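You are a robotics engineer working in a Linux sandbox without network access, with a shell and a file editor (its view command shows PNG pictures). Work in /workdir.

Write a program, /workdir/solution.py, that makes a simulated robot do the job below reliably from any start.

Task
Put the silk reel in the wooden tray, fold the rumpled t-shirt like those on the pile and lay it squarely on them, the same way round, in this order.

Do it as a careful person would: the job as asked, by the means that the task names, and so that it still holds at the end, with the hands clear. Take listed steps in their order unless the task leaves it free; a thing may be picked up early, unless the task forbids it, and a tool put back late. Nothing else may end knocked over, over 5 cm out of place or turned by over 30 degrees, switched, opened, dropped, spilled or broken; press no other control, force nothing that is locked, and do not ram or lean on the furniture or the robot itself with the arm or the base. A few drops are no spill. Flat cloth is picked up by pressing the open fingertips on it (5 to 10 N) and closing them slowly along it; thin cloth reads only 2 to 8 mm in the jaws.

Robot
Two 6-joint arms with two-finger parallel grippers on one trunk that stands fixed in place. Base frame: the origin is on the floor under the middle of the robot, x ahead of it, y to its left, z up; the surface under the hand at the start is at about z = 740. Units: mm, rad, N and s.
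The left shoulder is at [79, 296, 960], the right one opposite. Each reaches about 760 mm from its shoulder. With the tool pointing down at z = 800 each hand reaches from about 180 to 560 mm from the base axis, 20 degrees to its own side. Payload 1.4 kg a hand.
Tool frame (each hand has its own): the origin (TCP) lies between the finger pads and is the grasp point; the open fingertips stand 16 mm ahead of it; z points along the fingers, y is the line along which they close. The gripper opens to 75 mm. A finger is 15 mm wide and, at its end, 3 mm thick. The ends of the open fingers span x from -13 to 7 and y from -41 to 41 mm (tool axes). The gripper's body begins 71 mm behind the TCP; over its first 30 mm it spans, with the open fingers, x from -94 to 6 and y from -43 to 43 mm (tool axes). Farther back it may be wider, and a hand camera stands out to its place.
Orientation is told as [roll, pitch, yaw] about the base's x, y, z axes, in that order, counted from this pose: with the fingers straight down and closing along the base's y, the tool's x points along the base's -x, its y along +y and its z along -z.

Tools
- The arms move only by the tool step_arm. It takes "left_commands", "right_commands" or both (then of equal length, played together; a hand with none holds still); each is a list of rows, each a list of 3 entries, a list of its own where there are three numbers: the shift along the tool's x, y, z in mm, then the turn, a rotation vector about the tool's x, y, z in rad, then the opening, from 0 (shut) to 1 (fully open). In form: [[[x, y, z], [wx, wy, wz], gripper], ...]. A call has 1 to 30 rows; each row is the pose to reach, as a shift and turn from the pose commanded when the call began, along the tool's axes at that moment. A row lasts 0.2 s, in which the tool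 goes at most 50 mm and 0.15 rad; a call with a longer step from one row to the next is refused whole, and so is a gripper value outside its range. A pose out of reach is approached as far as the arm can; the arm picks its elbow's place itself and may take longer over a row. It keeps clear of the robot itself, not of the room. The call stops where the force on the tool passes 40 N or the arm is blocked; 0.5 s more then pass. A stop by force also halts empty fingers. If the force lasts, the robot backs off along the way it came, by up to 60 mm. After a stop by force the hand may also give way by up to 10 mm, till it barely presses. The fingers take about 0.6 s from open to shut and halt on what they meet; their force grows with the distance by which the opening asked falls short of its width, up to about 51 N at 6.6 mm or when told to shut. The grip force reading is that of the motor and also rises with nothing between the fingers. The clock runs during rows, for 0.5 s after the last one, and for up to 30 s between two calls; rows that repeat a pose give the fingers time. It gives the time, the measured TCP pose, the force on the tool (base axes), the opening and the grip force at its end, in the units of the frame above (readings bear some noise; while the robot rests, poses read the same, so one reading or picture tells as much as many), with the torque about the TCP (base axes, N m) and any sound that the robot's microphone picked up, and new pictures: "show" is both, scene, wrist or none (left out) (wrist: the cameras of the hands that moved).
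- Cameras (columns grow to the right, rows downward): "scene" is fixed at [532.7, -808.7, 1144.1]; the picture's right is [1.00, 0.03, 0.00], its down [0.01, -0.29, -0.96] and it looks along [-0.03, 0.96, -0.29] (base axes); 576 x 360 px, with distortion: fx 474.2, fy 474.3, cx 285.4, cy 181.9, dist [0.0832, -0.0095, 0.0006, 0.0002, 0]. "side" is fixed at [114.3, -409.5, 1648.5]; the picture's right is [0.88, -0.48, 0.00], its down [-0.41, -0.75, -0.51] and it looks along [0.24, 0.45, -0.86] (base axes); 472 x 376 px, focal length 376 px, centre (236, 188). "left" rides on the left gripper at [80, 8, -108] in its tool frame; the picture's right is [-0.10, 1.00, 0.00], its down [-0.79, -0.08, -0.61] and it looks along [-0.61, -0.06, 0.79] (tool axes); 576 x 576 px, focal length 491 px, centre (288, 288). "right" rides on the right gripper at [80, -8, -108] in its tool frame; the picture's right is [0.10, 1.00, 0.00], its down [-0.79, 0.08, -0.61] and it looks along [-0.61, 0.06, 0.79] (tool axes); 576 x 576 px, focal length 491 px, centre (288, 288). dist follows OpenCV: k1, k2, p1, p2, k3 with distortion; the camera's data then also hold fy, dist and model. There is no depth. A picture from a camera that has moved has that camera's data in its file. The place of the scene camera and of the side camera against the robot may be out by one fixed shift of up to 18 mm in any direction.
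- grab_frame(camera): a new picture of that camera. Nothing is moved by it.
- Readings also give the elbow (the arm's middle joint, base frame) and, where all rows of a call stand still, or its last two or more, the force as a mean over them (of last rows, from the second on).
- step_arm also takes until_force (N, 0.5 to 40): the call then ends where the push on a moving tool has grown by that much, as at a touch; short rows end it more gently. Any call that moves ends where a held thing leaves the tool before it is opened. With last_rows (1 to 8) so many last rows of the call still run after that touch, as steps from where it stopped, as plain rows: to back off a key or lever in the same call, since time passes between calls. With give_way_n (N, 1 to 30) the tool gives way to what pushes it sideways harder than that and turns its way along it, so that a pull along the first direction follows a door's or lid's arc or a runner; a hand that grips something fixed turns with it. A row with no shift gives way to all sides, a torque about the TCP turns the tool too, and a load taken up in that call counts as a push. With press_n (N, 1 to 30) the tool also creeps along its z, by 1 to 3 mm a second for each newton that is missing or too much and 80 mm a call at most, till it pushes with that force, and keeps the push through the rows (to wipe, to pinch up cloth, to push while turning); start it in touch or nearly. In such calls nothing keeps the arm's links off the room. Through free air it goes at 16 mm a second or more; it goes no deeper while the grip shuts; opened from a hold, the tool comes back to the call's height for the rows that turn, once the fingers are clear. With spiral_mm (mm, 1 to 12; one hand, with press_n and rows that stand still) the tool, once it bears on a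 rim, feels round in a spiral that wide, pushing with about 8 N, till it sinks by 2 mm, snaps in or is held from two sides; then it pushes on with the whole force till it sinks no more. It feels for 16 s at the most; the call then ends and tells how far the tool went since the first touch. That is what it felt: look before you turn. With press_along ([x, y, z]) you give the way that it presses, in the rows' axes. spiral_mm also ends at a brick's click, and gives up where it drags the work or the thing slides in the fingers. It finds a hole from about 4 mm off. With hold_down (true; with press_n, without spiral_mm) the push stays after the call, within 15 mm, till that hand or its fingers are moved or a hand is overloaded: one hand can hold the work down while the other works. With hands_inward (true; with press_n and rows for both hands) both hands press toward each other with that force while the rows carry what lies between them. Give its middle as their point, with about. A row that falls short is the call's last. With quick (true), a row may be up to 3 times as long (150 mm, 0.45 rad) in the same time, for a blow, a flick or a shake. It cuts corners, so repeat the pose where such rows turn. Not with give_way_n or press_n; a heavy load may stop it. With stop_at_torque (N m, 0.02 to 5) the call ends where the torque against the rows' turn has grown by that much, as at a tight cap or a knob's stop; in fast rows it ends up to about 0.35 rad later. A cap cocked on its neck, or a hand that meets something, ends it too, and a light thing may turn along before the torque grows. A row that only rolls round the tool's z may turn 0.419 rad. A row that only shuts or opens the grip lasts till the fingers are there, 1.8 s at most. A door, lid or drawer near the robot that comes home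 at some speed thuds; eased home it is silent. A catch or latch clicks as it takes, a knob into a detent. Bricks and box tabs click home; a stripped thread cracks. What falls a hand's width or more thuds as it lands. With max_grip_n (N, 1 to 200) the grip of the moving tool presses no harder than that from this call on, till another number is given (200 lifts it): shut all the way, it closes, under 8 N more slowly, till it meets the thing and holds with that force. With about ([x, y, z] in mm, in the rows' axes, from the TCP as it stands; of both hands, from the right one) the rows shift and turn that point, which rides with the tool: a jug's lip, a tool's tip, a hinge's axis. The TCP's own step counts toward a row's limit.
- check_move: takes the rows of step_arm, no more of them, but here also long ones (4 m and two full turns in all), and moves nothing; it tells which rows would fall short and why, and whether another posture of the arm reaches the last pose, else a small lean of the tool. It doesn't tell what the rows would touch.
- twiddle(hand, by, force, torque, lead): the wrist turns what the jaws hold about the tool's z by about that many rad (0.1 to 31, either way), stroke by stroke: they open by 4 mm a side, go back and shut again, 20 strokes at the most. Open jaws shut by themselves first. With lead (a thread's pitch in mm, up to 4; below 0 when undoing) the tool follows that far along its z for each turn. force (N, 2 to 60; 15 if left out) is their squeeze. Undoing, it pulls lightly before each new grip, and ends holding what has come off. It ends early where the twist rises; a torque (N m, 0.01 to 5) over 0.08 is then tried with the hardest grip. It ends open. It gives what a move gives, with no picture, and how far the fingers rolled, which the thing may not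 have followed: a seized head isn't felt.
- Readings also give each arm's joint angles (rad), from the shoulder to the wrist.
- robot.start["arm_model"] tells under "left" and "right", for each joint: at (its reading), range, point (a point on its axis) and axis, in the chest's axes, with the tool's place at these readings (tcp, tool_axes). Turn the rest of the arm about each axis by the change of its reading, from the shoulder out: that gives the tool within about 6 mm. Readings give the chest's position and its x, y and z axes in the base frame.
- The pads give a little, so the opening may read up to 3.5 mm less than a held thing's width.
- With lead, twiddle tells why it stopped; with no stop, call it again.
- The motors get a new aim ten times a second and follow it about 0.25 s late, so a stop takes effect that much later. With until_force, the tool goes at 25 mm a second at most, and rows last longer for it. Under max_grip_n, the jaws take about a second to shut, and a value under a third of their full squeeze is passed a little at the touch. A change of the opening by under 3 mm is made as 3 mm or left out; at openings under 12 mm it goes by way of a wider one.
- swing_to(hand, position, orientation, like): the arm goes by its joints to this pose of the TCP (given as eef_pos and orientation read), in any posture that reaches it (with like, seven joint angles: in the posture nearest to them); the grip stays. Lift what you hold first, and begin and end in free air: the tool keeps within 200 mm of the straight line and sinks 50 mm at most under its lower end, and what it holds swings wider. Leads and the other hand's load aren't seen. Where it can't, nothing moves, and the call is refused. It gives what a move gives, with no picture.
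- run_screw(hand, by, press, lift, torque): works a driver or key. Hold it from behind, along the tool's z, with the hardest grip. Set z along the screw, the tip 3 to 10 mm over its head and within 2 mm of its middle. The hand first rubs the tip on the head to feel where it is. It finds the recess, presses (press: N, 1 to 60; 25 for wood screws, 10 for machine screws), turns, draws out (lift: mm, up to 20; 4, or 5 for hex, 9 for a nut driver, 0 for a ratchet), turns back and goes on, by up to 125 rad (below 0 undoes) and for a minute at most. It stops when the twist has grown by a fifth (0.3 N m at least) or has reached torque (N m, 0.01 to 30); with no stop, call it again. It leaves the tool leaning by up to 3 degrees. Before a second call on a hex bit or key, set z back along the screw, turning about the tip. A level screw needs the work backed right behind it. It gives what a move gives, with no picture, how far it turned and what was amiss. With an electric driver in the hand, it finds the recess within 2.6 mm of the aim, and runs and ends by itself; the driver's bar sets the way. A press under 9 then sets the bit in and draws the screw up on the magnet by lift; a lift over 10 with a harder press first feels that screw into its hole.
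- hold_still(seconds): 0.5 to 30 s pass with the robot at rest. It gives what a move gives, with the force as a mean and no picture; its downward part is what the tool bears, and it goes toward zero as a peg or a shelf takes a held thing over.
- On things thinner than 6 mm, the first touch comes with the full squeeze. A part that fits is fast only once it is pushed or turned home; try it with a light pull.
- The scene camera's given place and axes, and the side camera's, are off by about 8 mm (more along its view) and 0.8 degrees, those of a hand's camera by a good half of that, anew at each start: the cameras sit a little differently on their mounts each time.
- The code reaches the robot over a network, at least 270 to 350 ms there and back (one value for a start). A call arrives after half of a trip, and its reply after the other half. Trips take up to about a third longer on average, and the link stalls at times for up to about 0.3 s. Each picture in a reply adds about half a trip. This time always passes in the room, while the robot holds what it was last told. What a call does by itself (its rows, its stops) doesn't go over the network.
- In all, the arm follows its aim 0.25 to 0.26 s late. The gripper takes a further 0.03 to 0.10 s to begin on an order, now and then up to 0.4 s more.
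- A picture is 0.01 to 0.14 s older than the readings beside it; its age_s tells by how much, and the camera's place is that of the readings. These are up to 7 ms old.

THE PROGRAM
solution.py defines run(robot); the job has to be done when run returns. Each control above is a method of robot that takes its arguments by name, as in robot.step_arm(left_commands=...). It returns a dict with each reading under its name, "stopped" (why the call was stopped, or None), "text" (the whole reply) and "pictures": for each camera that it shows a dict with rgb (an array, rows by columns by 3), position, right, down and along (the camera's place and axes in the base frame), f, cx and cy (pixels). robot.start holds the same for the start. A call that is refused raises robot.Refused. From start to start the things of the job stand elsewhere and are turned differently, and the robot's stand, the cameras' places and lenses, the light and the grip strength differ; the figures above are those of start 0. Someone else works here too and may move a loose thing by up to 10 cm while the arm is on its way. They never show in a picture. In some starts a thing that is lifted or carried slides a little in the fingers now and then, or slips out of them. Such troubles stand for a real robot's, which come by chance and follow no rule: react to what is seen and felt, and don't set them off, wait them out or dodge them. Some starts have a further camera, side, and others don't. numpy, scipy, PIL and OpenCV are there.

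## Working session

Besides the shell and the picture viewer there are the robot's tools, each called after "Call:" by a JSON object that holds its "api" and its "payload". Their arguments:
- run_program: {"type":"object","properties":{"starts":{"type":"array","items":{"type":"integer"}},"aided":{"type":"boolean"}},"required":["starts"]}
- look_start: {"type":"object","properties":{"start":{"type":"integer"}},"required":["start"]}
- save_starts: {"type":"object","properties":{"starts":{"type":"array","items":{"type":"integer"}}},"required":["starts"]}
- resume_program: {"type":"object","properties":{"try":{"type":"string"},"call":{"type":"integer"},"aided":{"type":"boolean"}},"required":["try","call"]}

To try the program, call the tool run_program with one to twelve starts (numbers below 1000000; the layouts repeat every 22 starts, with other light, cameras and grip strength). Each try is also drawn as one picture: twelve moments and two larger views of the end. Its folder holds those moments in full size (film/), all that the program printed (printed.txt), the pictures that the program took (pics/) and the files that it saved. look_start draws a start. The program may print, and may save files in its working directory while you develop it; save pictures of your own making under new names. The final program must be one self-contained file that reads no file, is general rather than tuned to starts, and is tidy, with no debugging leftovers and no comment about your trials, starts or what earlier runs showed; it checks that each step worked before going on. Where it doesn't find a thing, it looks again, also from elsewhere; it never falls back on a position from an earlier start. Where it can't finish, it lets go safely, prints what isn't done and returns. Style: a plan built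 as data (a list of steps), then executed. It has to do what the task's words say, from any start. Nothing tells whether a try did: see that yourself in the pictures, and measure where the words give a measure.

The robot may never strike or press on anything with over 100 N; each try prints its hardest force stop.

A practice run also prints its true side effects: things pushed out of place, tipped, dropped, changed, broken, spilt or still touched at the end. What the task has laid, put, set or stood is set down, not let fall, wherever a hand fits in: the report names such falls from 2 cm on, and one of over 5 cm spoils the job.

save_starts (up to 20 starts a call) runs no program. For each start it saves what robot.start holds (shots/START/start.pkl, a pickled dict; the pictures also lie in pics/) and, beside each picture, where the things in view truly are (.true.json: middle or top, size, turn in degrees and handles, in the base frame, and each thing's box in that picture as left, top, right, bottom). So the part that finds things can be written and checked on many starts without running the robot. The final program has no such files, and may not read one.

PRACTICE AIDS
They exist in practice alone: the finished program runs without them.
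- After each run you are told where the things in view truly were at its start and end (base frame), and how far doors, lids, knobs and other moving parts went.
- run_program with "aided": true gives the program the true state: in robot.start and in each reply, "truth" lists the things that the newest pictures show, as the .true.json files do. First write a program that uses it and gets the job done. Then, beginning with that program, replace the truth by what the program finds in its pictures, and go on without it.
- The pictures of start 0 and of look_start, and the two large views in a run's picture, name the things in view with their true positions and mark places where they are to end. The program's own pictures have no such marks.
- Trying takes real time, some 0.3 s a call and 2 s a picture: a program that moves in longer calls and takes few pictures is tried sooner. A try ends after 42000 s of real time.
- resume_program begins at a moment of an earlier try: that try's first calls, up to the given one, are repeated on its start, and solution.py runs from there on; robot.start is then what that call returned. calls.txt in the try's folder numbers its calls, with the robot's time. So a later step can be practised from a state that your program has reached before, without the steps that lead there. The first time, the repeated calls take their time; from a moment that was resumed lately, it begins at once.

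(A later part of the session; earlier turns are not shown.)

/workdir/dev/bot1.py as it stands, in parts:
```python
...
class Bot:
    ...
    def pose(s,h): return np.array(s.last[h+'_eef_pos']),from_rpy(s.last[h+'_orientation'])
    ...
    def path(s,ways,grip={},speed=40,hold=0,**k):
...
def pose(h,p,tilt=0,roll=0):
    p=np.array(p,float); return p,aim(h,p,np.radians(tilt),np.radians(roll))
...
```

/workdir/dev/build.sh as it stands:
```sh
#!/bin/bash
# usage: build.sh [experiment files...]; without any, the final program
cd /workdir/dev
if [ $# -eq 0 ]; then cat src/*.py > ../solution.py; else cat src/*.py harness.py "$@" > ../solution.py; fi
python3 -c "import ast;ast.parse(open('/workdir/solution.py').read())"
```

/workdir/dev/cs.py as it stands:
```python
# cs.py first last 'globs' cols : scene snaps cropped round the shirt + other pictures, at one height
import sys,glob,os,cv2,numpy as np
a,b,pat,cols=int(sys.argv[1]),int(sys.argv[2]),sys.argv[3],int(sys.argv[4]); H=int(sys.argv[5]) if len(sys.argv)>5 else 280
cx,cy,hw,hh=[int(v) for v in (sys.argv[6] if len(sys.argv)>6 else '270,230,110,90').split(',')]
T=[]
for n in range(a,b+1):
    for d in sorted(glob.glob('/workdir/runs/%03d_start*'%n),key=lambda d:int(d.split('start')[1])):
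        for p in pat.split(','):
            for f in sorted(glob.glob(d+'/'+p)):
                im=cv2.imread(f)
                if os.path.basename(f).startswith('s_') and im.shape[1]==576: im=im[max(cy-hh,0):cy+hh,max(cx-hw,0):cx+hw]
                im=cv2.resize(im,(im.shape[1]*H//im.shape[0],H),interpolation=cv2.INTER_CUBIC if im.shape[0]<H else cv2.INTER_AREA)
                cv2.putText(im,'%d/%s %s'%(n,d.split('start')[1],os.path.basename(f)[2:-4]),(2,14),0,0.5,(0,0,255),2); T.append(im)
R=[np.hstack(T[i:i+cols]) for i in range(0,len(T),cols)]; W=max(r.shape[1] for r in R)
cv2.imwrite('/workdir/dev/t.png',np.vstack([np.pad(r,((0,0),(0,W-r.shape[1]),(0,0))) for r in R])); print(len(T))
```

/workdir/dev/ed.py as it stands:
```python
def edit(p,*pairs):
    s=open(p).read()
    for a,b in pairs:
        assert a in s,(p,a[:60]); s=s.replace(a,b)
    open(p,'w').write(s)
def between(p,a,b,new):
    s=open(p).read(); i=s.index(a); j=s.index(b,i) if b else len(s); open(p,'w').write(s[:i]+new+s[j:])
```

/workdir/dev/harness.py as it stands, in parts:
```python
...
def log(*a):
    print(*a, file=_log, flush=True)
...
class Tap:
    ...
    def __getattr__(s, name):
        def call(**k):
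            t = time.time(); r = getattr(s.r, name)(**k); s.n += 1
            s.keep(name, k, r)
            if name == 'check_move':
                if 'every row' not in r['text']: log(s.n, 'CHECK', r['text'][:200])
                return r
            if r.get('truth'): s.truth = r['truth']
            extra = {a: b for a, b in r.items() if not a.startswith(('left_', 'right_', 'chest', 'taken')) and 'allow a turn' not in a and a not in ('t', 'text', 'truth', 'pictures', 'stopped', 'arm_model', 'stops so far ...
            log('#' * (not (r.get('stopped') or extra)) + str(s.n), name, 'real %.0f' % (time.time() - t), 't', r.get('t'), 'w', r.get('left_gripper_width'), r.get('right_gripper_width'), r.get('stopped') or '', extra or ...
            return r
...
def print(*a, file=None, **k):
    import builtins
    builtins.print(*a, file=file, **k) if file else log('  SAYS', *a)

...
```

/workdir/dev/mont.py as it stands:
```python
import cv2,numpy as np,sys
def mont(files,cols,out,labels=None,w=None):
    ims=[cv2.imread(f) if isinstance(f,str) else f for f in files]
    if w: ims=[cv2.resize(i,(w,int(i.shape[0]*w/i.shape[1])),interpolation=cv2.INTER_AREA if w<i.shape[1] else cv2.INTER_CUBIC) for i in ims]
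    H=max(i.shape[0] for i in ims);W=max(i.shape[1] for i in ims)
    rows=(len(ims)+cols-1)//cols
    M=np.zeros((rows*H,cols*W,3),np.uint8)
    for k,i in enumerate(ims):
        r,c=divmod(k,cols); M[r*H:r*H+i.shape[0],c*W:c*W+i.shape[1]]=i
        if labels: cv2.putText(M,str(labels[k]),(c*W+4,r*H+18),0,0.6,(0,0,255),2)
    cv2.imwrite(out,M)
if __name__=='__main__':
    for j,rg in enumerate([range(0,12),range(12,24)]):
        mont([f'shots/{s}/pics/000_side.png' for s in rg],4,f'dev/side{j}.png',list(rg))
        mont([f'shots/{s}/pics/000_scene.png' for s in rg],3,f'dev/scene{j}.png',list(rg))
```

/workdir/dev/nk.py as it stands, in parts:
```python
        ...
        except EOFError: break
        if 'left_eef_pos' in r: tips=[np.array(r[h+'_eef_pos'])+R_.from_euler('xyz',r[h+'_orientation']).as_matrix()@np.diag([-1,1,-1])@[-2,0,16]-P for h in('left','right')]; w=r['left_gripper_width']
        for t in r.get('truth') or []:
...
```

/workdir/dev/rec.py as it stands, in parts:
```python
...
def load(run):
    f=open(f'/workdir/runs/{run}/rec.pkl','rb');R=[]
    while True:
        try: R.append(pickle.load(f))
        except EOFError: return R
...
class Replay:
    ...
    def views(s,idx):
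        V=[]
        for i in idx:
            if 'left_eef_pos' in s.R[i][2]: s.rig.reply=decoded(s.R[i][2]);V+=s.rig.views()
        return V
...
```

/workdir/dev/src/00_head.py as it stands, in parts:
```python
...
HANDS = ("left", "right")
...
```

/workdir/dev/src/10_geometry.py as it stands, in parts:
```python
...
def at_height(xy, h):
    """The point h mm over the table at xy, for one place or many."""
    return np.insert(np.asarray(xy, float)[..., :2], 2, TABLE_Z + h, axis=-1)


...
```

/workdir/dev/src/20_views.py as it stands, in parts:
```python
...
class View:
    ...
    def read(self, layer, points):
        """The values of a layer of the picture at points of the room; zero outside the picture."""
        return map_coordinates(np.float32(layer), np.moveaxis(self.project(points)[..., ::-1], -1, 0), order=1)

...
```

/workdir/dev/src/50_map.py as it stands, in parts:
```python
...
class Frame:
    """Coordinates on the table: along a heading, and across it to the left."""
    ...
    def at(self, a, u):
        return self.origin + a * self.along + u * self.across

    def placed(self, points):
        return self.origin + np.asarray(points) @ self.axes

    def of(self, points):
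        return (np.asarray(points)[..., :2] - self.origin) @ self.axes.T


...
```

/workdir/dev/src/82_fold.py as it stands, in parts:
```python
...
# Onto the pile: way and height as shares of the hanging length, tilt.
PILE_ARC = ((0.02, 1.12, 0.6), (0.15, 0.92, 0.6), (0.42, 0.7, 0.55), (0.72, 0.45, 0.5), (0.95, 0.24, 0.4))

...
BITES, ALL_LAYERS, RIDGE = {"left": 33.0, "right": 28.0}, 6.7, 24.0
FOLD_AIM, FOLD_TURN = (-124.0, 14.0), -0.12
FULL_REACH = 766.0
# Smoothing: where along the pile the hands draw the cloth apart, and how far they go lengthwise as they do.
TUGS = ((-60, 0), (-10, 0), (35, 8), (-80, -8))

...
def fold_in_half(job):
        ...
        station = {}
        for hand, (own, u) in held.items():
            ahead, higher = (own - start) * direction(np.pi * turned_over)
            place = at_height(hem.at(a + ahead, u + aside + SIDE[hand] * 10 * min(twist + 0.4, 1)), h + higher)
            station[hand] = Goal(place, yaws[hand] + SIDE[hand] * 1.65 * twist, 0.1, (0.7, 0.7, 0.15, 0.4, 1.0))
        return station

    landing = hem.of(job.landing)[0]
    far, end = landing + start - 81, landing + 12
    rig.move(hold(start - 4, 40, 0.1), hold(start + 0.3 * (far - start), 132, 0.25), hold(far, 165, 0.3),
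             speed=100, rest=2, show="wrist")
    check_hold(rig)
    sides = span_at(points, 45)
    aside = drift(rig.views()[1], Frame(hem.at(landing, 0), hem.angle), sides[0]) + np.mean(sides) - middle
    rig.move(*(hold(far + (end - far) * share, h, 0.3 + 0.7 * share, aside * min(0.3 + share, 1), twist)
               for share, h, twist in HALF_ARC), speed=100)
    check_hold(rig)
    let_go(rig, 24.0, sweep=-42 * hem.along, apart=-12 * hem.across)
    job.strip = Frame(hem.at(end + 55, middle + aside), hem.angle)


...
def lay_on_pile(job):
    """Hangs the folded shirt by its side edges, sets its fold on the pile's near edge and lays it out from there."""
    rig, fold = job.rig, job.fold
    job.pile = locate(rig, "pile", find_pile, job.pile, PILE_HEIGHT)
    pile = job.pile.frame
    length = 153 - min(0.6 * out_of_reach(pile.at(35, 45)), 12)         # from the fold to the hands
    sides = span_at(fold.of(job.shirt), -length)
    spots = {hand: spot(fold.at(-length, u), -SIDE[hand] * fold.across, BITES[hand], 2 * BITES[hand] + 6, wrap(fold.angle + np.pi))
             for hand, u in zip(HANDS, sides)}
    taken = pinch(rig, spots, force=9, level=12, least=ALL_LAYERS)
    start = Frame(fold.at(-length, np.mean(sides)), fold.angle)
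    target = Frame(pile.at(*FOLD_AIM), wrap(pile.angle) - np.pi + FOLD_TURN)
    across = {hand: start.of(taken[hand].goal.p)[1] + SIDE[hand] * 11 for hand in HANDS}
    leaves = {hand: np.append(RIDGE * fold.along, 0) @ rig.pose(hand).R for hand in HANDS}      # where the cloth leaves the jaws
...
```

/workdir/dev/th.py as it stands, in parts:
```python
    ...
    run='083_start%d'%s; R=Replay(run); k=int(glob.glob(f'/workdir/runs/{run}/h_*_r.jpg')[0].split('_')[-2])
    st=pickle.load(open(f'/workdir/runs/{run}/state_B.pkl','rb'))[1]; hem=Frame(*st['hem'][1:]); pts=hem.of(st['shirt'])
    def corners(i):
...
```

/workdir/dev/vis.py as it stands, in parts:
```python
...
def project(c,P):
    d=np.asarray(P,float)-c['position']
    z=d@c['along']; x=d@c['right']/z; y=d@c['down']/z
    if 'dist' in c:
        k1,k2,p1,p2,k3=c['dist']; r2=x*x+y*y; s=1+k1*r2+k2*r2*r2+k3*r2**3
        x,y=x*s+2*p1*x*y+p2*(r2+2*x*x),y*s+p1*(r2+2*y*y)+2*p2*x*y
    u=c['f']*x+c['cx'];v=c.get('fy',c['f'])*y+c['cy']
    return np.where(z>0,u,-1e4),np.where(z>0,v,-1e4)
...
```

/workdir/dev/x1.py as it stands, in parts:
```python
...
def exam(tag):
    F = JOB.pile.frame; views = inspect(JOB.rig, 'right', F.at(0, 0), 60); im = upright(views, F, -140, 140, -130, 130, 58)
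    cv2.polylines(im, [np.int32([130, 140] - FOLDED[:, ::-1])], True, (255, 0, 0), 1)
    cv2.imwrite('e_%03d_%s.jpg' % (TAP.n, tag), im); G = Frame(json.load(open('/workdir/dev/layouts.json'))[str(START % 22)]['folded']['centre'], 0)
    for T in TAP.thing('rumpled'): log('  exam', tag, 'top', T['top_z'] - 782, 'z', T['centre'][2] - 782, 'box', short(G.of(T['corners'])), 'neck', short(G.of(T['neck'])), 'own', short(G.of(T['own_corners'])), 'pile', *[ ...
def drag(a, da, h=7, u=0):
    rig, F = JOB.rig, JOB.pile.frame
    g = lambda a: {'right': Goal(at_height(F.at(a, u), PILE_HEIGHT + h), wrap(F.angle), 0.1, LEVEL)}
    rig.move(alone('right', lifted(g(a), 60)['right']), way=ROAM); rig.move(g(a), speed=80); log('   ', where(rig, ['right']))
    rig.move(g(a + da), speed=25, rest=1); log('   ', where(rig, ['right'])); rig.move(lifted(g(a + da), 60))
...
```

```bash
cd /workdir/dev; for n in 102 103; do grep -v "^#\|matches\|  down l" ../runs/${n}_start239/log.txt | cut -c1-140; done; python3 cs.py 102 103 'f_side.jpg,e_*.jpg' 2 280
```

```text
097_start239 D nudge(-3, 0, 25); nudge(15, 0, 0); shot("over"); nudge(-22, 0, -33); shot("down"); release() 
  film over neck [100,12,34] fold [-85,-77] l off[-3,-2,0] ang[-1,31,-21] w8.2 r off[-3,3,-2] ang[-9,23,13] w8.2
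  film down neck [84,13,6] fold [-89,-82] l off[4,-4,9] ang[-1,29,-19] w8.2 r off[4,3,2] ang[-12,17,13] w8.2
  film loose neck [81,12,1] fold [-90,-83] l off[4,-3,8] ang[-1,28,-19] w17.9 r off[3,2,2] ang[-12,17,13] w17.9
  film half neck [81,10,1] fold [-91,-84] l off[2,-3,1] ang[-1,27,-16] w34.3 r off[0,4,-1] ang[-11,17,10] w34.3
  film spread neck [83,4,1] fold [-92,-88] l off[2,-5,-1] ang[-1,26,-13] w49.9 r off[-1,6,-2] ang[-10,18,8] w50.3
  exam D top 58.0 z 16.0 box [[99,77],[-92,88],[-89,-107],[94,-96]] neck [85,2] own [[71,26],[42,-42],[31,32],[16,9]] pile [0,0] print [-23,
097_start239 D nudge(-3, 0, 25); nudge(15, 0, 0); shot("over"); nudge(-10, 0, -27); shot("down"); release(back=24) 
  film over neck [100,12,33] fold [-84,-76] l off[-2,-3,0] ang[0,31,-21] w8.2 r off[-2,3,-2] ang[-9,23,13] w8.2
  film down neck [94,13,9] fold [-85,-77] l off[2,-4,6] ang[-1,30,-20] w8.2 r off[3,3,2] ang[-10,20,13] w8.2
  film loose neck [91,13,1] fold [-86,-80] l off[2,-4,4] ang[-1,30,-20] w17.9 r off[2,2,0] ang[-10,20,13] w17.9
  film half neck [91,5,1] fold [-89,-85] l off[1,-2,-1] ang[-2,27,-15] w34.3 r off[1,1,1] ang[-11,19,9] w34.3
  film spread neck [90,-7,1] fold [-89,-89] l off[0,-1,-3] ang[-2,25,-11] w49.9 r off[2,2,1] ang[-10,18,6] w50.3
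  exam D top 59.0 z 16.0 box [[-89,88],[-90,-107],[83,-109],[96,77]] neck [91,-11] own [[79,25],[44,-46],[35,29],[16,8]] pile [0,0] print [-
4
```

View /workdir/dev/t.png

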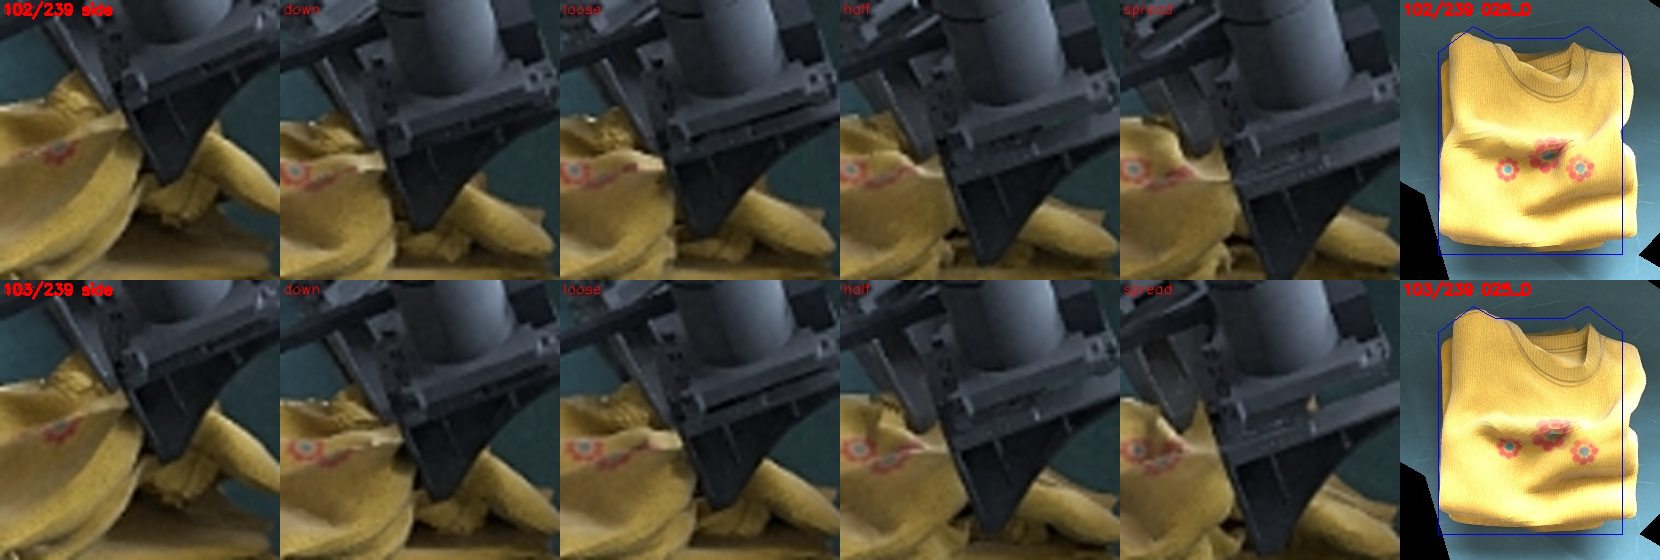

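```bash
cd /workdir/dev; cat rec.py | head -40; cat tc.py | head -40
```

```text
import glob,pickle,time,sys,os
exec(''.join(open(f).read() for f in sorted(glob.glob('/workdir/dev/src/[0-8]*.py'))))
np.set_printoptions(precision=2,suppress=True,linewidth=170)
from mont import mont
def load(run):
    f=open(f'/workdir/runs/{run}/rec.pkl','rb');R=[]
    while True:
        try: R.append(pickle.load(f))
        except EOFError: return R
def decoded(r):
    r=dict(r);r['pictures']={n:{**p,'rgb':cv2.imdecode(p['rgb'],1)} for n,p in r['pictures'].items()};return r
class Fake: pass
class Replay:
    def __init__(s,run,n=8):
        s.R=load(run);f=Fake();f.start=decoded(s.R[0][2]);s.rig=Rig(f)
        if os.path.exists(f'/workdir/runs/{run}/cal.pkl'):
            for h,(e,c) in pickle.load(open(f'/workdir/runs/{run}/cal.pkl','rb')).items(): s.rig.arms[h].errors,s.rig.arms[h].clear=e,c
        else: calibrate(s.rig.arms,s.views(range(n)))
    def views(s,idx):
        V=[]
        for i in idx:
            if 'left_eef_pos' in s.R[i][2]: s.rig.reply=decoded(s.R[i][2]);V+=s.rig.views()
        return V
def ortho(views,x0,x1,y0,y1,step=1.0,h=2.0,grid=50):
    size=(int((x1-x0)/step),int((y1-y0)/step));acc=np.zeros(size[::-1]+(3,),'f4');W=np.zeros(size[::-1],'f4')
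    for v in views:
        d=v.depths(h);w=cv2.distanceTransform(np.pad(v.arm.clear[1:-1,1:-1],1),cv2.DIST_L2,3).clip(0,40)/40*(300/d)**4
        w=v.warp(w.astype('f4'),(x0,y0),size,step,h)**2;acc+=v.warp(v.rgb,(x0,y0),size,step,h)*w[...,None];W+=w
    im=(acc/(W[...,None]+1e-12)).astype('u1')[...,::-1].transpose(1,0,2)[::-1,::-1].copy()
    if grid:
        for x in range(int(np.ceil(x0/grid)*grid),x1,grid):
            r=int((x1-x)/step)-1;im[r,::4]=255;cv2.putText(im,str(x),(2,r-2),0,.4,(255,255,255))
        for y in range(int(np.ceil(y0/grid)*grid),y1,grid):
            c=int((y1-y)/step)-1;im[::4,c]=255;cv2.putText(im,str(y),(c+2,12),0,.4,(255,255,255))
    return im
import sys,glob,re,os,numpy as np
R=[]
for d in sorted(sum([glob.glob('/workdir/runs/%03d_start*'%int(a)) for a in sys.argv[1:]],[])):
    L=[l for l in open(d+'/log.txt').read().split('\n') if not l.startswith('#')]
    try:
        i=next(i for i,l in enumerate(L) if l.startswith('C t'));j=next(i for i,l in enumerate(L) if l.startswith('D t'));seg=L[i:j]
        b=[l for l in L[:i] if l.startswith('  seen')][-1];c=[l for l in seg if l.startswith('  seen')][-1];pi=[l for l in seg if 'pinch' in l];ho=[l for l in seg if 'hold' in l]
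        w=[float(x) for x in re.findall(r'w(\d+\.\d)',pi[0])];w2=re.findall(r'w(\d+\.\d)',ho[-1])
        R.append((min(w),'%s/%-3s'%(os.path.basename(d)[1:3],d.split('start')[1]),w,w2,pi[0].split()[1:3],'topB',re.search(r'top (\d+)',b).group(1),'topC',re.search(r'top (\d+)',c).group(1),re.search(r'sides (\S+)',c).group(1)))
    except Exception as e: pass
for r in sorted(R): print(*r[1:])
```

```bash
cd /workdir/dev; cat > td.py <<'E'
from rec import *
def unp(x): return Frame(*x[1:]) if isinstance(x,tuple) and x[0]=='F' else x
T=[]
for d in sorted(glob.glob('/workdir/runs/%03d_start*'%int(sys.argv[1]))):
    run=os.path.basename(d);rp=Replay(run);L=open(d+'/log.txt').read().split('\n')
    cB,cC=[[int(l.split()[2]) for l in L if l.startswith('#STATE '+k)][0] for k in 'BC']
    st={k:unp(v) for k,v in pickle.load(open(d+'/state_B.pkl','rb'))[1].items()};hem=st['hem'];land=hem.of(st['landing'])[0]
    tr=lambda i:[t for t in rp.R[i][2].get('truth') or [] if t['name'].startswith('rumpled') and 'corners' in t][0]
    i=[i for i in range(cB,cC) if rp.R[i][2]['pictures'] and rp.R[i][2]['left_gripper_width']<15 and rp.R[i][2]['right_gripper_width']<15][-1]
    V=rp.views([i]);hands=[hem.of(rp.rig.pose(h).p)[0]-land for h in HANDS];hz=[rp.rig.pose(h).p[2]-740 for h in HANDS]
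    j=[j for j in range(i,cC) if rp.R[j][2].get('left_gripper_width',99)<15][-1];rp.views([j]);ends=[hem.of(rp.rig.pose(h).p)[0]-land for h in HANDS]
    h0=hem.of(tr(cB)['own_corners'][:2])[:,0];h1=hem.of(tr(i)['own_corners'][:2])[:,0]-land;h2=hem.of(tr(cC)['own_corners'][:2])[:,0]-land
    t=tr(cC);C=np.sort(hem.of(t['corners'])[:,0])-land;n=hem.of(t['neck'])[0]-land
    print(run[-3:],'land %4.0f'%land,'strip',np.round(hem.of(st['shirt'])[:,0].max()),'hem0',h0.round(),'neck0 %.0f'%hem.of(tr(cB)['neck'])[0],'moved',(h1-h0).round(),(h2-h0).round(),'far',np.round(hands),np.round(hz),'end',np.round(ends),'neck %.0f fold %.0f len %.0f'%(n,C[2:].mean(),C[2:].mean()-n))
    A,U=np.meshgrid(np.arange(140,-70,-1.),np.arange(140,-140,-1.),indexing='ij');P=at_height(Frame(hem.at(land,0),hem.angle).placed(np.dstack([A,U])),5)
    im=cv2.remap(V[1].rgb,V[1].project(P).astype('f4'),None,1)[...,::-1].copy();im[140,::3]=(255,0,0);cv2.putText(im,run[-3:],(2,12),0,.5,(0,0,255));T.append(im)
T+=[0*im]*(-len(T)%6);cv2.imwrite('t.png',np.vstack([np.hstack(T[i:i+6]) for i in range(0,len(T),6)]))
E
python3 td.py 97
```

```text
220 land  222 strip 433.0 hem0 [-0.  7.] neck0 415 moved [2. 1.] [0. 1.] far [318. 321.] [161. 166.] end [15.  6.] neck -45 fold 165 len 209
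221 land  242 strip 434.0 hem0 [ 6. 48.] neck0 430 moved [4. 5.] [-7. -1.] far [323. 324.] [163. 165.] end [12. 11.] neck -58 fold 174 len 232
222 land  228 strip 430.0 hem0 [-17.  20.] neck0 404 moved [1. 0.] [-17. -19.] far [315. 317.] [164. 164.] end [13.  8.] neck -76 fold 144 len 220
223 land  237 strip 433.0 hem0 [ 8. 11.] neck0 434 moved [-2. -0.] [-10.  -4.] far [320. 324.] [158. 166.] end [13. 10.] neck -50 fold 179 len 229
228 land  229 strip 418.0 hem0 [-14.  25.] neck0 406 moved [ 9. -2.] [ 5. -3.] far [308. 308.] [165. 162.] end [10. 14.] neck -47 fold 158 len 205
233 land  168 strip 431.0 hem0 [ -4. -15.] neck0 409 moved [2. 3.] [-3. -1.] far [314. 322.] [160. 168.] end [12.  5.] neck -66 fold 158 len 223
234 land  225 strip 436.0 hem0 [ 1. -2.] neck0 414 moved [-1. -2.] [-7. -7.] far [322. 321.] [163. 164.] end [12.  9.] neck -51 fold 159 len 210
236 land  206 strip 436.0 hem0 [-8. -9.] neck0 413 moved [3. 4.] [-5. -1.] far [325. 326.] [164. 164.] end [10. 13.] neck -48 fold 163 len 211
237 land  223 strip 427.0 hem0 [ -5. -11.] neck0 414 moved [7. 5.] [-10. -11.] far [305. 316.] [159. 167.] end [16.  7.] neck -83 fold 144 len 227
238 land  223 strip 432.0 hem0 [-10. -16.] neck0 411 moved [10.  8.] [8. 8.] far [313. 322.] [159. 166.] end [13.  8.] neck -61 fold 165 len 226
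239 land  225 strip 432.0 hem0 [-7.  3.] neck0 417 moved [ 3. -2.] [-19. -20.] far [320. 320.] [166. 162.] end [ 8. 11.] neck -72 fold 148 len 220
241 land  199 strip 426.0 hem0 [ 4. -6.] neck0 416 moved [7. 1.] [-2. -2.] far [308. 316.] [162. 166.] end [13.  6.] neck -76 fold 155 len 231
```

View /workdir/dev/t.png

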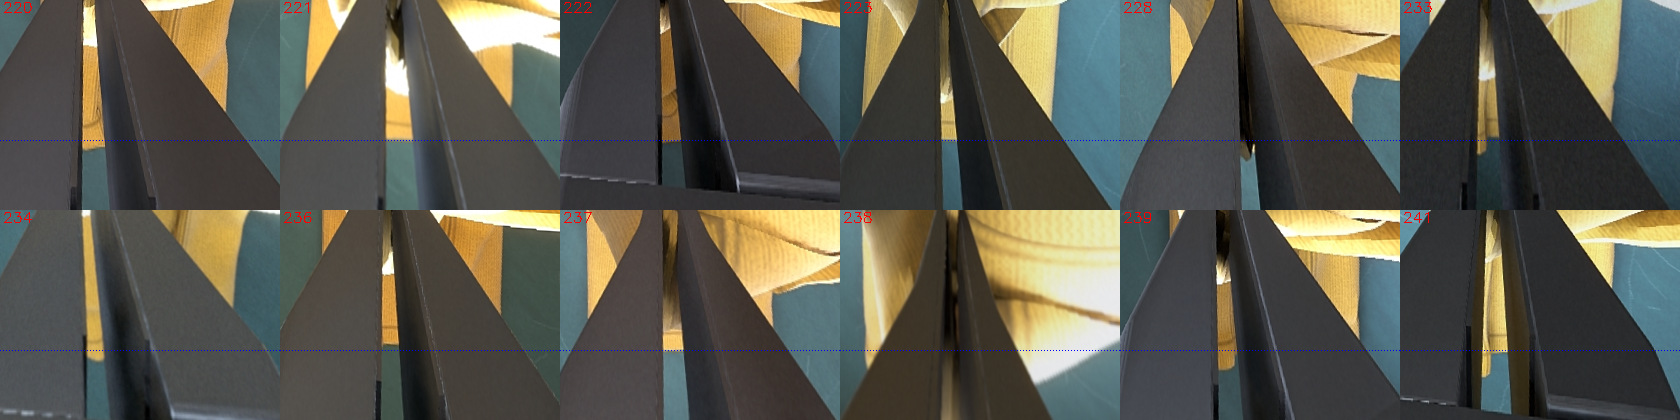

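```bash
cd /workdir/dev; python3 - <<'E'
from ed import edit
edit('src/82_fold.py',
("landing + start - 81, landing + 12","landing + start - 81, landing + 26"),
("length = 153 - min(","length = 161 - min("),
("(0.72, 0.45, 0.5), (0.95, 0.24, 0.4))","(0.72, 0.48, 0.5), (0.98, 0.3, 0.4))"),
("(-124.0, 14.0), -0.12","(-129.0, 16.0), -0.12"),
("TUGS = ((-60, 0), (-10, 0), (35, 8), (-80, -8))","TUGS = ((-60, 0), (-10, 0), (35, 10), (-80, -10))"),
("job.strip = Frame(hem.at(end + 55,","job.strip = Frame(hem.at(end + 45,"))
s=open('x1.py').read(); s=s[:s.index('def drag(')]+'PLANS = {None: ("SRABCDE", "")}\n'; open('x1.py','w').write(s)
E
./build.sh x1.py; timeout 550 python3 fake.py 263 2>&1 | tail -3; grep -v "^#" /tmp/dry_start263/log.txt | tail -3 | cut -c1-100
```

```text
E t 0.0
  overhang [114,295]
  exam E top 12.0 z -34.0 box [[108,596],[-78,279],[183,153],[286,458]] neck [277,413] own [[2,521],
```

Call:
{"api": "run_program", "payload": {"starts": [242,247,249,251,252,253,255,257,259,261,262,263], "aided": true}}

```text
start 242: the program ran to its end; ended at 419 s after 234 calls; force stops 0; side effects: none; picture: runs/104_start242/film.png
truly, at the start (base frame, mm): silk reel middle [666.0, -145.0, 761.0], turned -50.0 degrees; wooden tray top [285.0, 405.0, 744.0], turned -107.0 degrees; rumpled t-shirt middle [372.0, 119.0, 748.0], its own corners (two of the hem, then the upper outer ends) [[300.0, 270.0, 742.0], [173.0, 49.0, 742.0], [415.0, -121.0, 743.0], [429.0, 317.0, 741.0]], the middle of its top edge [547.0, 110.0, 742.0], 67% lying open; folded yellow t-shirt middle [338.0, -267.0, 771.0], turned -89.0 degrees; folded yellow t-shirt middle [349.0, -274.0, 750.0], turned -91.0 degrees; neck disc middle [319.0, -555.0, 744.0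], turned -90.0 degrees; wooden tray middle [285.0, 405.0, 750.0], turned -107.0 degrees
truly, at the end (base frame, mm): silk reel middle [285.0, 410.0, 766.0], turned 58.0 degrees; wooden tray top [285.0, 405.0, 744.0], turned -107.0 degrees; rumpled t-shirt middle [322.0, -269.0, 794.0], its own corners (two of the hem, then the upper outer ends) [[397.0, -252.0, 789.0], [368.0, -297.0, 787.0], [359.0, -221.0, 805.0], [370.0, -303.0, 792.0]], the middle of its top edge [444.0, -283.0, 787.0], 29% lying open; folded yellow t-shirt middle [338.0, -267.0, 771.0], turned -89.0 degrees; folded yellow t-shirt middle [349.0, -274.0, 750.0], turned -91.0 degrees; wooden tray middle [285.0, 405.0, 750.0], turned -107.0 degrees

start 247: the program ran to its end; ended at 399 s after 213 calls; force stops 0; side effects: none; picture: runs/104_start247/film.png
truly, at the start (base frame, mm): silk reel middle [602.0, -231.0, 761.0], turned 72.0 degrees; wooden tray top [353.0, 463.0, 744.0], turned -72.0 degrees; rumpled t-shirt middle [392.0, 162.0, 748.0], its own corners (two of the hem, then the upper outer ends) [[314.0, 311.0, 742.0], [197.0, 83.0, 742.0], [446.0, -75.0, 743.0], [441.0, 363.0, 741.0]], the middle of its top edge [568.0, 161.0, 742.0], 67% lying open; folded yellow t-shirt middle [338.0, -267.0, 771.0], turned -89.0 degrees; folded yellow t-shirt middle [349.0, -274.0, 750.0], turned -91.0 degrees; neck disc middle [319.0, -555.0, 744.0], turned -90.0 degrees; wooden tray middle [353.0, 463.0, 750.0], turned -72.0 degrees; form slice middle [418.0, -672.0, 753.0], turned -97.0 degrees
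truly, at the end (base frame, mm): silk reel middle [354.0, 465.0, 766.0], turned 163.0 degrees; wooden tray top [353.0, 463.0, 744.0], turned -72.0 degrees; rumpled t-shirt middle [328.0, -270.0, 793.0], its own corners (two of the hem, then the upper outer ends) [[400.0, -232.0, 792.0], [355.0, -308.0, 787.0], [379.0, -218.0, 797.0], [375.0, -279.0, 788.0]], the middle of its top edge [442.0, -260.0, 784.0], 30% lying open; folded yellow t-shirt middle [338.0, -267.0, 771.0], turned -89.0 degrees; folded yellow t-shirt middle [349.0, -274.0, 750.0], turned -91.0 degrees; wooden tray middle [353.0, 463.0, 750.0], turned -72.0 degrees

start 249: the program ran to its end; ended at 360 s after 200 calls; force stops 0; side effects: none; picture: runs/104_start249/film.png
truly, at the start (base frame, mm): silk reel middle [533.0, -244.0, 761.0], turned 41.0 degrees; wooden tray top [265.0, 396.0, 744.0], turned -50.0 degrees; rumpled t-shirt middle [421.0, 152.0, 748.0], its own corners (two of the hem, then the upper outer ends) [[351.0, 304.0, 742.0], [222.0, 84.0, 742.0], [462.0, -89.0, 743.0], [480.0, 349.0, 741.0]], the middle of its top edge [596.0, 141.0, 742.0], 67% lying open; folded yellow t-shirt middle [338.0, -267.0, 771.0], turned -89.0 degrees; wooden tray middle [265.0, 396.0, 750.0], turned -50.0 degrees; folded yellow t-shirt middle [349.0, -274.0, 750.0], turned -91.0 degrees; neck disc middle [319.0, -555.0, 744.0], turned -90.0 degrees; shoulder piece middle [222.0, -555.0, 753.0], turned -77.0 degrees; form slice middle [318.0, -672.0, 753.0], turned -95.0 degrees; bun foot middle [221.0, -672.0, 754.0], turned -78.0 degrees; form slice middle [418.0, -672.0, 753.0], turned -97.0 degrees; form slice middle [315.0, -794.0, 753.0], turned -100.0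 degrees
truly, at the end (base frame, mm): silk reel middle [281.0, 416.0, 761.0], turned 141.0 degrees; wooden tray top [265.0, 396.0, 744.0], turned -50.0 degrees; rumpled t-shirt middle [319.0, -266.0, 793.0], its own corners (two of the hem, then the upper outer ends) [[414.0, -220.0, 794.0], [399.0, -309.0, 788.0], [350.0, -227.0, 807.0], [337.0, -271.0, 788.0]], the middle of its top edge [433.0, -259.0, 783.0], 30% lying open; folded yellow t-shirt middle [338.0, -267.0, 771.0], turned -89.0 degrees; folded yellow t-shirt middle [349.0, -274.0, 750.0], turned -91.0 degrees; wooden tray middle [265.0, 396.0, 750.0], turned -50.0 degrees; neck disc middle [319.0, -555.0, 744.0], turned -90.0 degrees; shoulder piece middle [222.0, -555.0, 753.0], turned -77.0 degrees

start 251: the program ran to its end; ended at 375 s after 207 calls; force stops 0; side effects: none; picture: runs/104_start251/film.png
truly, at the start (base frame, mm): silk reel middle [542.0, -431.0, 761.0], turned -139.0 degrees; wooden tray top [340.0, 280.0, 744.0], turned -100.0 degrees; rumpled t-shirt middle [365.0, -30.0, 748.0], its own corners (two of the hem, then the upper outer ends) [[290.0, 121.0, 742.0], [167.0, -103.0, 742.0], [412.0, -268.0, 743.0], [418.0, 170.0, 741.0]], the middle of its top edge [540.0, -35.0, 742.0], 67% lying open; folded yellow t-shirt middle [338.0, -417.0, 771.0], turned -89.0 degrees; folded yellow t-shirt middle [349.0, -424.0, 750.0], turned -91.0 degrees; wooden tray middle [340.0, 280.0, 750.0], turned -100.0 degrees; neck disc middle [319.0, -705.0, 744.0], turned -90.0 degrees
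truly, at the end (base frame, mm): silk reel middle [343.0, 293.0, 766.0], turned -57.0 degrees; wooden tray top [340.0, 280.0, 744.0], turned -100.0 degrees; rumpled t-shirt middle [321.0, -416.0, 793.0], its own corners (two of the hem, then the upper outer ends) [[406.0, -390.0, 790.0], [395.0, -452.0, 788.0], [358.0, -384.0, 804.0], [357.0, -432.0, 787.0]], the middle of its top edge [437.0, -417.0, 783.0], 30% lying open; folded yellow t-shirt middle [338.0, -417.0, 771.0], turned -89.0 degrees; folded yellow t-shirt middle [349.0, -424.0, 750.0], turned -91.0 degrees; wooden tray middle [340.0, 280.0, 750.0], turned -100.0 degrees

start 252: the program ran to its end; ended at 356 s after 205 calls; force stops 0; side effects: none; picture: runs/104_start252/film.png
truly, at the start (base frame, mm): silk reel middle [544.0, -71.0, 761.0], turned 5.0 degrees; wooden tray top [352.0, 465.0, 744.0], turned -67.0 degrees; rumpled t-shirt middle [404.0, 144.0, 748.0], its own corners (two of the hem, then the upper outer ends) [[305.0, 280.0, 742.0], [221.0, 39.0, 742.0], [490.0, -84.0, 743.0], [423.0, 349.0, 741.0]], the middle of its top edge [577.0, 167.0, 742.0], 67% lying open; folded yellow t-shirt middle [338.0, -267.0, 771.0], turned -89.0 degrees; folded yellow t-shirt middle [349.0, -274.0, 750.0], turned -91.0 degrees; neck disc middle [319.0, -555.0, 744.0], turned -90.0 degrees; wooden tray middle [352.0, 465.0, 750.0], turned -67.0 degrees
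truly, at the end (base frame, mm): silk reel middle [353.0, 474.0, 766.0], turned 69.0 degrees; wooden tray top [352.0, 465.0, 744.0], turned -67.0 degrees; rumpled t-shirt middle [316.0, -273.0, 793.0], its own corners (two of the hem, then the upper outer ends) [[390.0, -232.0, 794.0], [379.0, -280.0, 788.0], [351.0, -213.0, 805.0], [350.0, -304.0, 791.0]], the middle of its top edge [436.0, -262.0, 783.0], 28% lying open; folded yellow t-shirt middle [338.0, -267.0, 771.0], turned -89.0 degrees; folded yellow t-shirt middle [349.0, -274.0, 750.0], turned -91.0 degrees; wooden tray middle [352.0, 465.0, 750.0], turned -67.0 degrees

start 253: the program ran to its end; ended at 353 s after 197 calls; force stops 0; side effects: none; picture: runs/104_start253/film.png
truly, at the start (base frame, mm): silk reel middle [650.0, 27.0, 761.0], turned -135.0 degrees; wooden tray top [365.0, 481.0, 744.0], turned -117.0 degrees; rumpled t-shirt middle [396.0, 198.0, 748.0], its own corners (two of the hem, then the upper outer ends) [[297.0, 333.0, 742.0], [215.0, 91.0, 742.0], [484.0, -29.0, 743.0], [415.0, 403.0, 742.0]], the middle of its top edge [570.0, 223.0, 742.0], 67% lying open; folded yellow t-shirt middle [338.0, -217.0, 771.0], turned -89.0 degrees; folded yellow t-shirt middle [349.0, -224.0, 750.0], turned -91.0 degrees; neck disc middle [319.0, -505.0, 744.0], turned -90.0 degrees; wooden tray middle [365.0, 481.0, 750.0], turned -117.0 degrees
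truly, at the end (base frame, mm): silk reel middle [375.0, 490.0, 766.0], turned -78.0 degrees; wooden tray top [365.0, 481.0, 744.0], turned -117.0 degrees; rumpled t-shirt middle [327.0, -218.0, 793.0], its own corners (two of the hem, then the upper outer ends) [[415.0, -165.0, 795.0], [387.0, -260.0, 785.0], [372.0, -195.0, 797.0], [351.0, -235.0, 787.0]], the middle of its top edge [445.0, -200.0, 783.0], 31% lying open; folded yellow t-shirt middle [338.0, -217.0, 771.0], turned -89.0 degrees; folded yellow t-shirt middle [349.0, -224.0, 750.0], turned -91.0 degrees; wooden tray middle [365.0, 481.0, 750.0], turned -117.0 degrees

start 255: the program ran to its end; ended at 363 s after 211 calls; force stops 0; side effects: none; picture: runs/104_start255/film.png
truly, at the start (base frame, mm): silk reel middle [580.0, -335.0, 761.0], turned -115.0 degrees; wooden tray top [361.0, 220.0, 744.0], turned -62.0 degrees; rumpled t-shirt middle [443.0, -45.0, 748.0], its own corners (two of the hem, then the upper outer ends) [[372.0, 107.0, 742.0], [244.0, -115.0, 742.0], [485.0, -285.0, 743.0], [501.0, 153.0, 741.0]], the middle of its top edge [618.0, -55.0, 742.0], 68% lying open; folded yellow t-shirt middle [388.0, -467.0, 771.0], turned -89.0 degrees; folded yellow t-shirt middle [399.0, -474.0, 750.0], turned -91.0 degrees; wooden tray middle [361.0, 220.0, 750.0], turned -62.0 degrees
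truly, at the end (base frame, mm): silk reel middle [360.0, 221.0, 766.0], turned -45.0 degrees; wooden tray top [361.0, 220.0, 744.0], turned -62.0 degrees; rumpled t-shirt middle [372.0, -474.0, 794.0], its own corners (two of the hem, then the upper outer ends) [[452.0, -442.0, 798.0], [432.0, -505.0, 787.0], [408.0, -434.0, 806.0], [396.0, -476.0, 786.0]], the middle of its top edge [483.0, -481.0, 783.0], 29% lying open; folded yellow t-shirt middle [388.0, -467.0, 771.0], turned -89.0 degrees; folded yellow t-shirt middle [399.0, -474.0, 750.0], turned -91.0 degrees; wooden tray middle [361.0, 220.0, 750.0], turned -62.0 degrees; neck disc middle [369.0, -755.0, 744.0], turned -90.0 degrees

start 257: the program ran to its end; ended at 346 s after 208 calls; force stops 0; side effects: none; picture: runs/104_start257/film.png
truly, at the start (base frame, mm): silk reel middle [532.0, -309.0, 761.0], turned 12.0 degrees; wooden tray top [266.0, 271.0, 744.0], turned -117.0 degrees; rumpled t-shirt middle [411.0, 54.0, 748.0], its own corners (two of the hem, then the upper outer ends) [[331.0, 202.0, 742.0], [216.0, -26.0, 742.0], [467.0, -183.0, 743.0], [458.0, 255.0, 741.0]], the middle of its top edge [586.0, 55.0, 742.0], 67% lying open; wooden tray middle [266.0, 271.0, 750.0], turned -117.0 degrees; folded yellow t-shirt middle [338.0, -367.0, 771.0], turned -89.0 degrees; folded yellow t-shirt middle [349.0, -374.0, 750.0], turned -91.0 degrees
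truly, at the end (base frame, mm): silk reel middle [269.0, 277.0, 766.0], turned 79.0 degrees; wooden tray top [266.0, 271.0, 744.0], turned -117.0 degrees; rumpled t-shirt middle [313.0, -379.0, 795.0], its own corners (two of the hem, then the upper outer ends) [[294.0, -415.0, 783.0], [362.0, -442.0, 790.0], [241.0, -395.0, 786.0], [395.0, -351.0, 783.0]], the middle of its top edge [404.0, -359.0, 784.0], 31% lying open; folded yellow t-shirt middle [338.0, -367.0, 771.0], turned -89.0 degrees; folded yellow t-shirt middle [349.0, -374.0, 750.0], turned -91.0 degrees; wooden tray middle [266.0, 271.0, 750.0], turned -117.0 degrees; neck disc middle [319.0, -655.0, 744.0], turned -90.0 degrees; shoulder piece middle [222.0, -655.0, 753.0], turned -77.0 degrees

start 259: the program ran to its end; ended at 385 s after 214 calls; force stops 0; side effects: none; picture: runs/104_start259/film.png
truly, at the start (base frame, mm): silk reel middle [583.0, -304.0, 761.0], turned -170.0 degrees; wooden tray top [341.0, 375.0, 744.0], turned -100.0 degrees; rumpled t-shirt middle [459.0, 52.0, 748.0], its own corners (two of the hem, then the upper outer ends) [[404.0, 210.0, 742.0], [254.0, 4.0, 742.0], [476.0, -191.0, 743.0], [538.0, 243.0, 741.0]], the middle of its top edge [632.0, 24.0, 742.0], 67% lying open; folded yellow t-shirt middle [388.0, -367.0, 771.0], turned -89.0 degrees; folded yellow t-shirt middle [399.0, -374.0, 750.0], turned -91.0 degrees; shoulder piece middle [272.0, -655.0, 753.0], turned -77.0 degrees; neck disc middle [369.0, -655.0, 744.0], turned -90.0 degrees; wooden tray middle [341.0, 375.0, 750.0], turned -100.0 degrees
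truly, at the end (base frame, mm): silk reel middle [351.0, 381.0, 766.0], turned -95.0 degrees; wooden tray top [341.0, 375.0, 744.0], turned -100.0 degrees; rumpled t-shirt middle [371.0, -368.0, 793.0], its own corners (two of the hem, then the upper outer ends) [[455.0, -342.0, 792.0], [447.0, -409.0, 787.0], [399.0, -326.0, 806.0], [399.0, -376.0, 786.0]], the middle of its top edge [483.0, -356.0, 783.0], 29% lying open; folded yellow t-shirt middle [388.0, -367.0, 771.0], turned -89.0 degrees; folded yellow t-shirt middle [399.0, -374.0, 750.0], turned -91.0 degrees; wooden tray middle [341.0, 375.0, 750.0], turned -100.0 degrees; shoulder piece middle [272.0, -655.0, 753.0], turned -77.0 degrees

start 261: the program ran to its end; ended at 557 s after 300 calls; force stops 0; side effects: none; picture: runs/104_start261/film.png
truly, at the start (base frame, mm): silk reel middle [572.0, -228.0, 761.0], turned -115.0 degrees; wooden tray top [401.0, 534.0, 744.0], turned -55.0 degrees; rumpled t-shirt middle [431.0, 155.0, 748.0], its own corners (two of the hem, then the upper outer ends) [[353.0, 304.0, 742.0], [236.0, 77.0, 742.0], [484.0, -82.0, 743.0], [480.0, 356.0, 741.0]], the middle of its top edge [607.0, 154.0, 742.0], 67% lying open; shoulder piece middle [272.0, -505.0, 753.0], turned -77.0 degrees; neck disc middle [369.0, -505.0, 744.0], turned -90.0 degrees; folded yellow t-shirt middle [388.0, -217.0, 771.0], turned -89.0 degrees; folded yellow t-shirt middle [399.0, -224.0, 750.0], turned -91.0 degrees; form slice middle [368.0, -622.0, 753.0], turned -95.0 degrees; wooden tray middle [401.0, 534.0, 750.0], turned -55.0 degrees; form slice middle [468.0, -622.0, 753.0], turned -97.0 degrees
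truly, at the end (base frame, mm): silk reel middle [405.0, 541.0, 766.0], turned -28.0 degrees; wooden tray top [401.0, 534.0, 744.0], turned -55.0 degrees; rumpled t-shirt middle [366.0, -196.0, 798.0], its own corners (two of the hem, then the upper outer ends) [[454.0, -130.0, 798.0], [370.0, -118.0, 753.0], [342.0, -241.0, 783.0], [352.0, -179.0, 785.0]], the middle of its top edge [475.0, -211.0, 784.0], 27% lying open; folded yellow t-shirt middle [388.0, -217.0, 771.0], turned -89.0 degrees; folded yellow t-shirt middle [399.0, -224.0, 750.0], turned -91.0 degrees; wooden tray middle [401.0, 534.0, 750.0], turned -55.0 degrees

start 262: the program ran to its end; ended at 349 s after 193 calls; force stops 0; side effects: none; picture: runs/104_start262/film.png
truly, at the start (base frame, mm): silk reel middle [573.0, -294.0, 761.0], turned 109.0 degrees; wooden tray top [333.0, 214.0, 744.0], turned -97.0 degrees; rumpled t-shirt middle [443.0, -1.0, 748.0], its own corners (two of the hem, then the upper outer ends) [[357.0, 144.0, 742.0], [251.0, -89.0, 742.0], [508.0, -235.0, 743.0], [481.0, 202.0, 741.0]], the middle of its top edge [618.0, 7.0, 742.0], 68% lying open; wooden tray middle [333.0, 214.0, 750.0], turned -97.0 degrees; folded yellow t-shirt middle [388.0, -417.0, 771.0], turned -89.0 degrees; folded yellow t-shirt middle [399.0, -424.0, 750.0], turned -91.0 degrees; shoulder piece middle [272.0, -705.0, 753.0], turned -77.0 degrees; neck disc middle [369.0, -705.0, 744.0], turned -90.0 degrees
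truly, at the end (base frame, mm): silk reel middle [331.0, 221.0, 766.0], turned 171.0 degrees; wooden tray top [333.0, 214.0, 744.0], turned -97.0 degrees; rumpled t-shirt middle [370.0, -420.0, 793.0], its own corners (two of the hem, then the upper outer ends) [[450.0, -390.0, 787.0], [446.0, -461.0, 787.0], [419.0, -393.0, 805.0], [400.0, -405.0, 792.0]], the middle of its top edge [478.0, -421.0, 783.0], 30% lying open; folded yellow t-shirt middle [388.0, -417.0, 771.0], turned -89.0 degrees; folded yellow t-shirt middle [399.0, -424.0, 750.0], turned -91.0 degrees; wooden tray middle [333.0, 214.0, 750.0], turned -97.0 degrees; shoulder piece middle [272.0, -705.0, 753.0], turned -77.0 degrees

start 263: the program ran to its end; ended at 397 s after 221 calls; force stops 0; side effects: none; picture: runs/104_start263/film.png
truly, at the start (base frame, mm): silk reel middle [589.0, -356.0, 761.0], turned 42.0 degrees; wooden tray top [424.0, 320.0, 744.0], turned -117.0 degrees; rumpled t-shirt middle [491.0, -80.0, 748.0], its own corners (two of the hem, then the upper outer ends) [[390.0, 54.0, 742.0], [310.0, -188.0, 742.0], [581.0, -306.0, 743.0], [508.0, 126.0, 741.0]], the middle of its top edge [665.0, -54.0, 742.0], 67% lying open; wooden tray middle [424.0, 320.0, 750.0], turned -117.0 degrees; folded yellow t-shirt middle [388.0, -467.0, 771.0], turned -89.0 degrees; folded yellow t-shirt middle [399.0, -474.0, 750.0], turned -91.0 degrees
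truly, at the end (base frame, mm): silk reel middle [426.0, 320.0, 766.0], turned 138.0 degrees; wooden tray top [424.0, 320.0, 744.0], turned -117.0 degrees; rumpled t-shirt middle [366.0, -469.0, 797.0], its own corners (two of the hem, then the upper outer ends) [[446.0, -472.0, 791.0], [456.0, -500.0, 788.0], [391.0, -431.0, 817.0], [392.0, -460.0, 790.0]], the middle of its top edge [461.0, -469.0, 783.0], 25% lying open; folded yellow t-shirt middle [388.0, -467.0, 771.0], turned -89.0 degrees; folded yellow t-shirt middle [399.0, -474.0, 750.0], turned -91.0 degrees; wooden tray middle [424.0, 320.0, 750.0], turned -117.0 degrees; neck disc middle [369.0, -755.0, 744.0], turned -90.0 degrees
```

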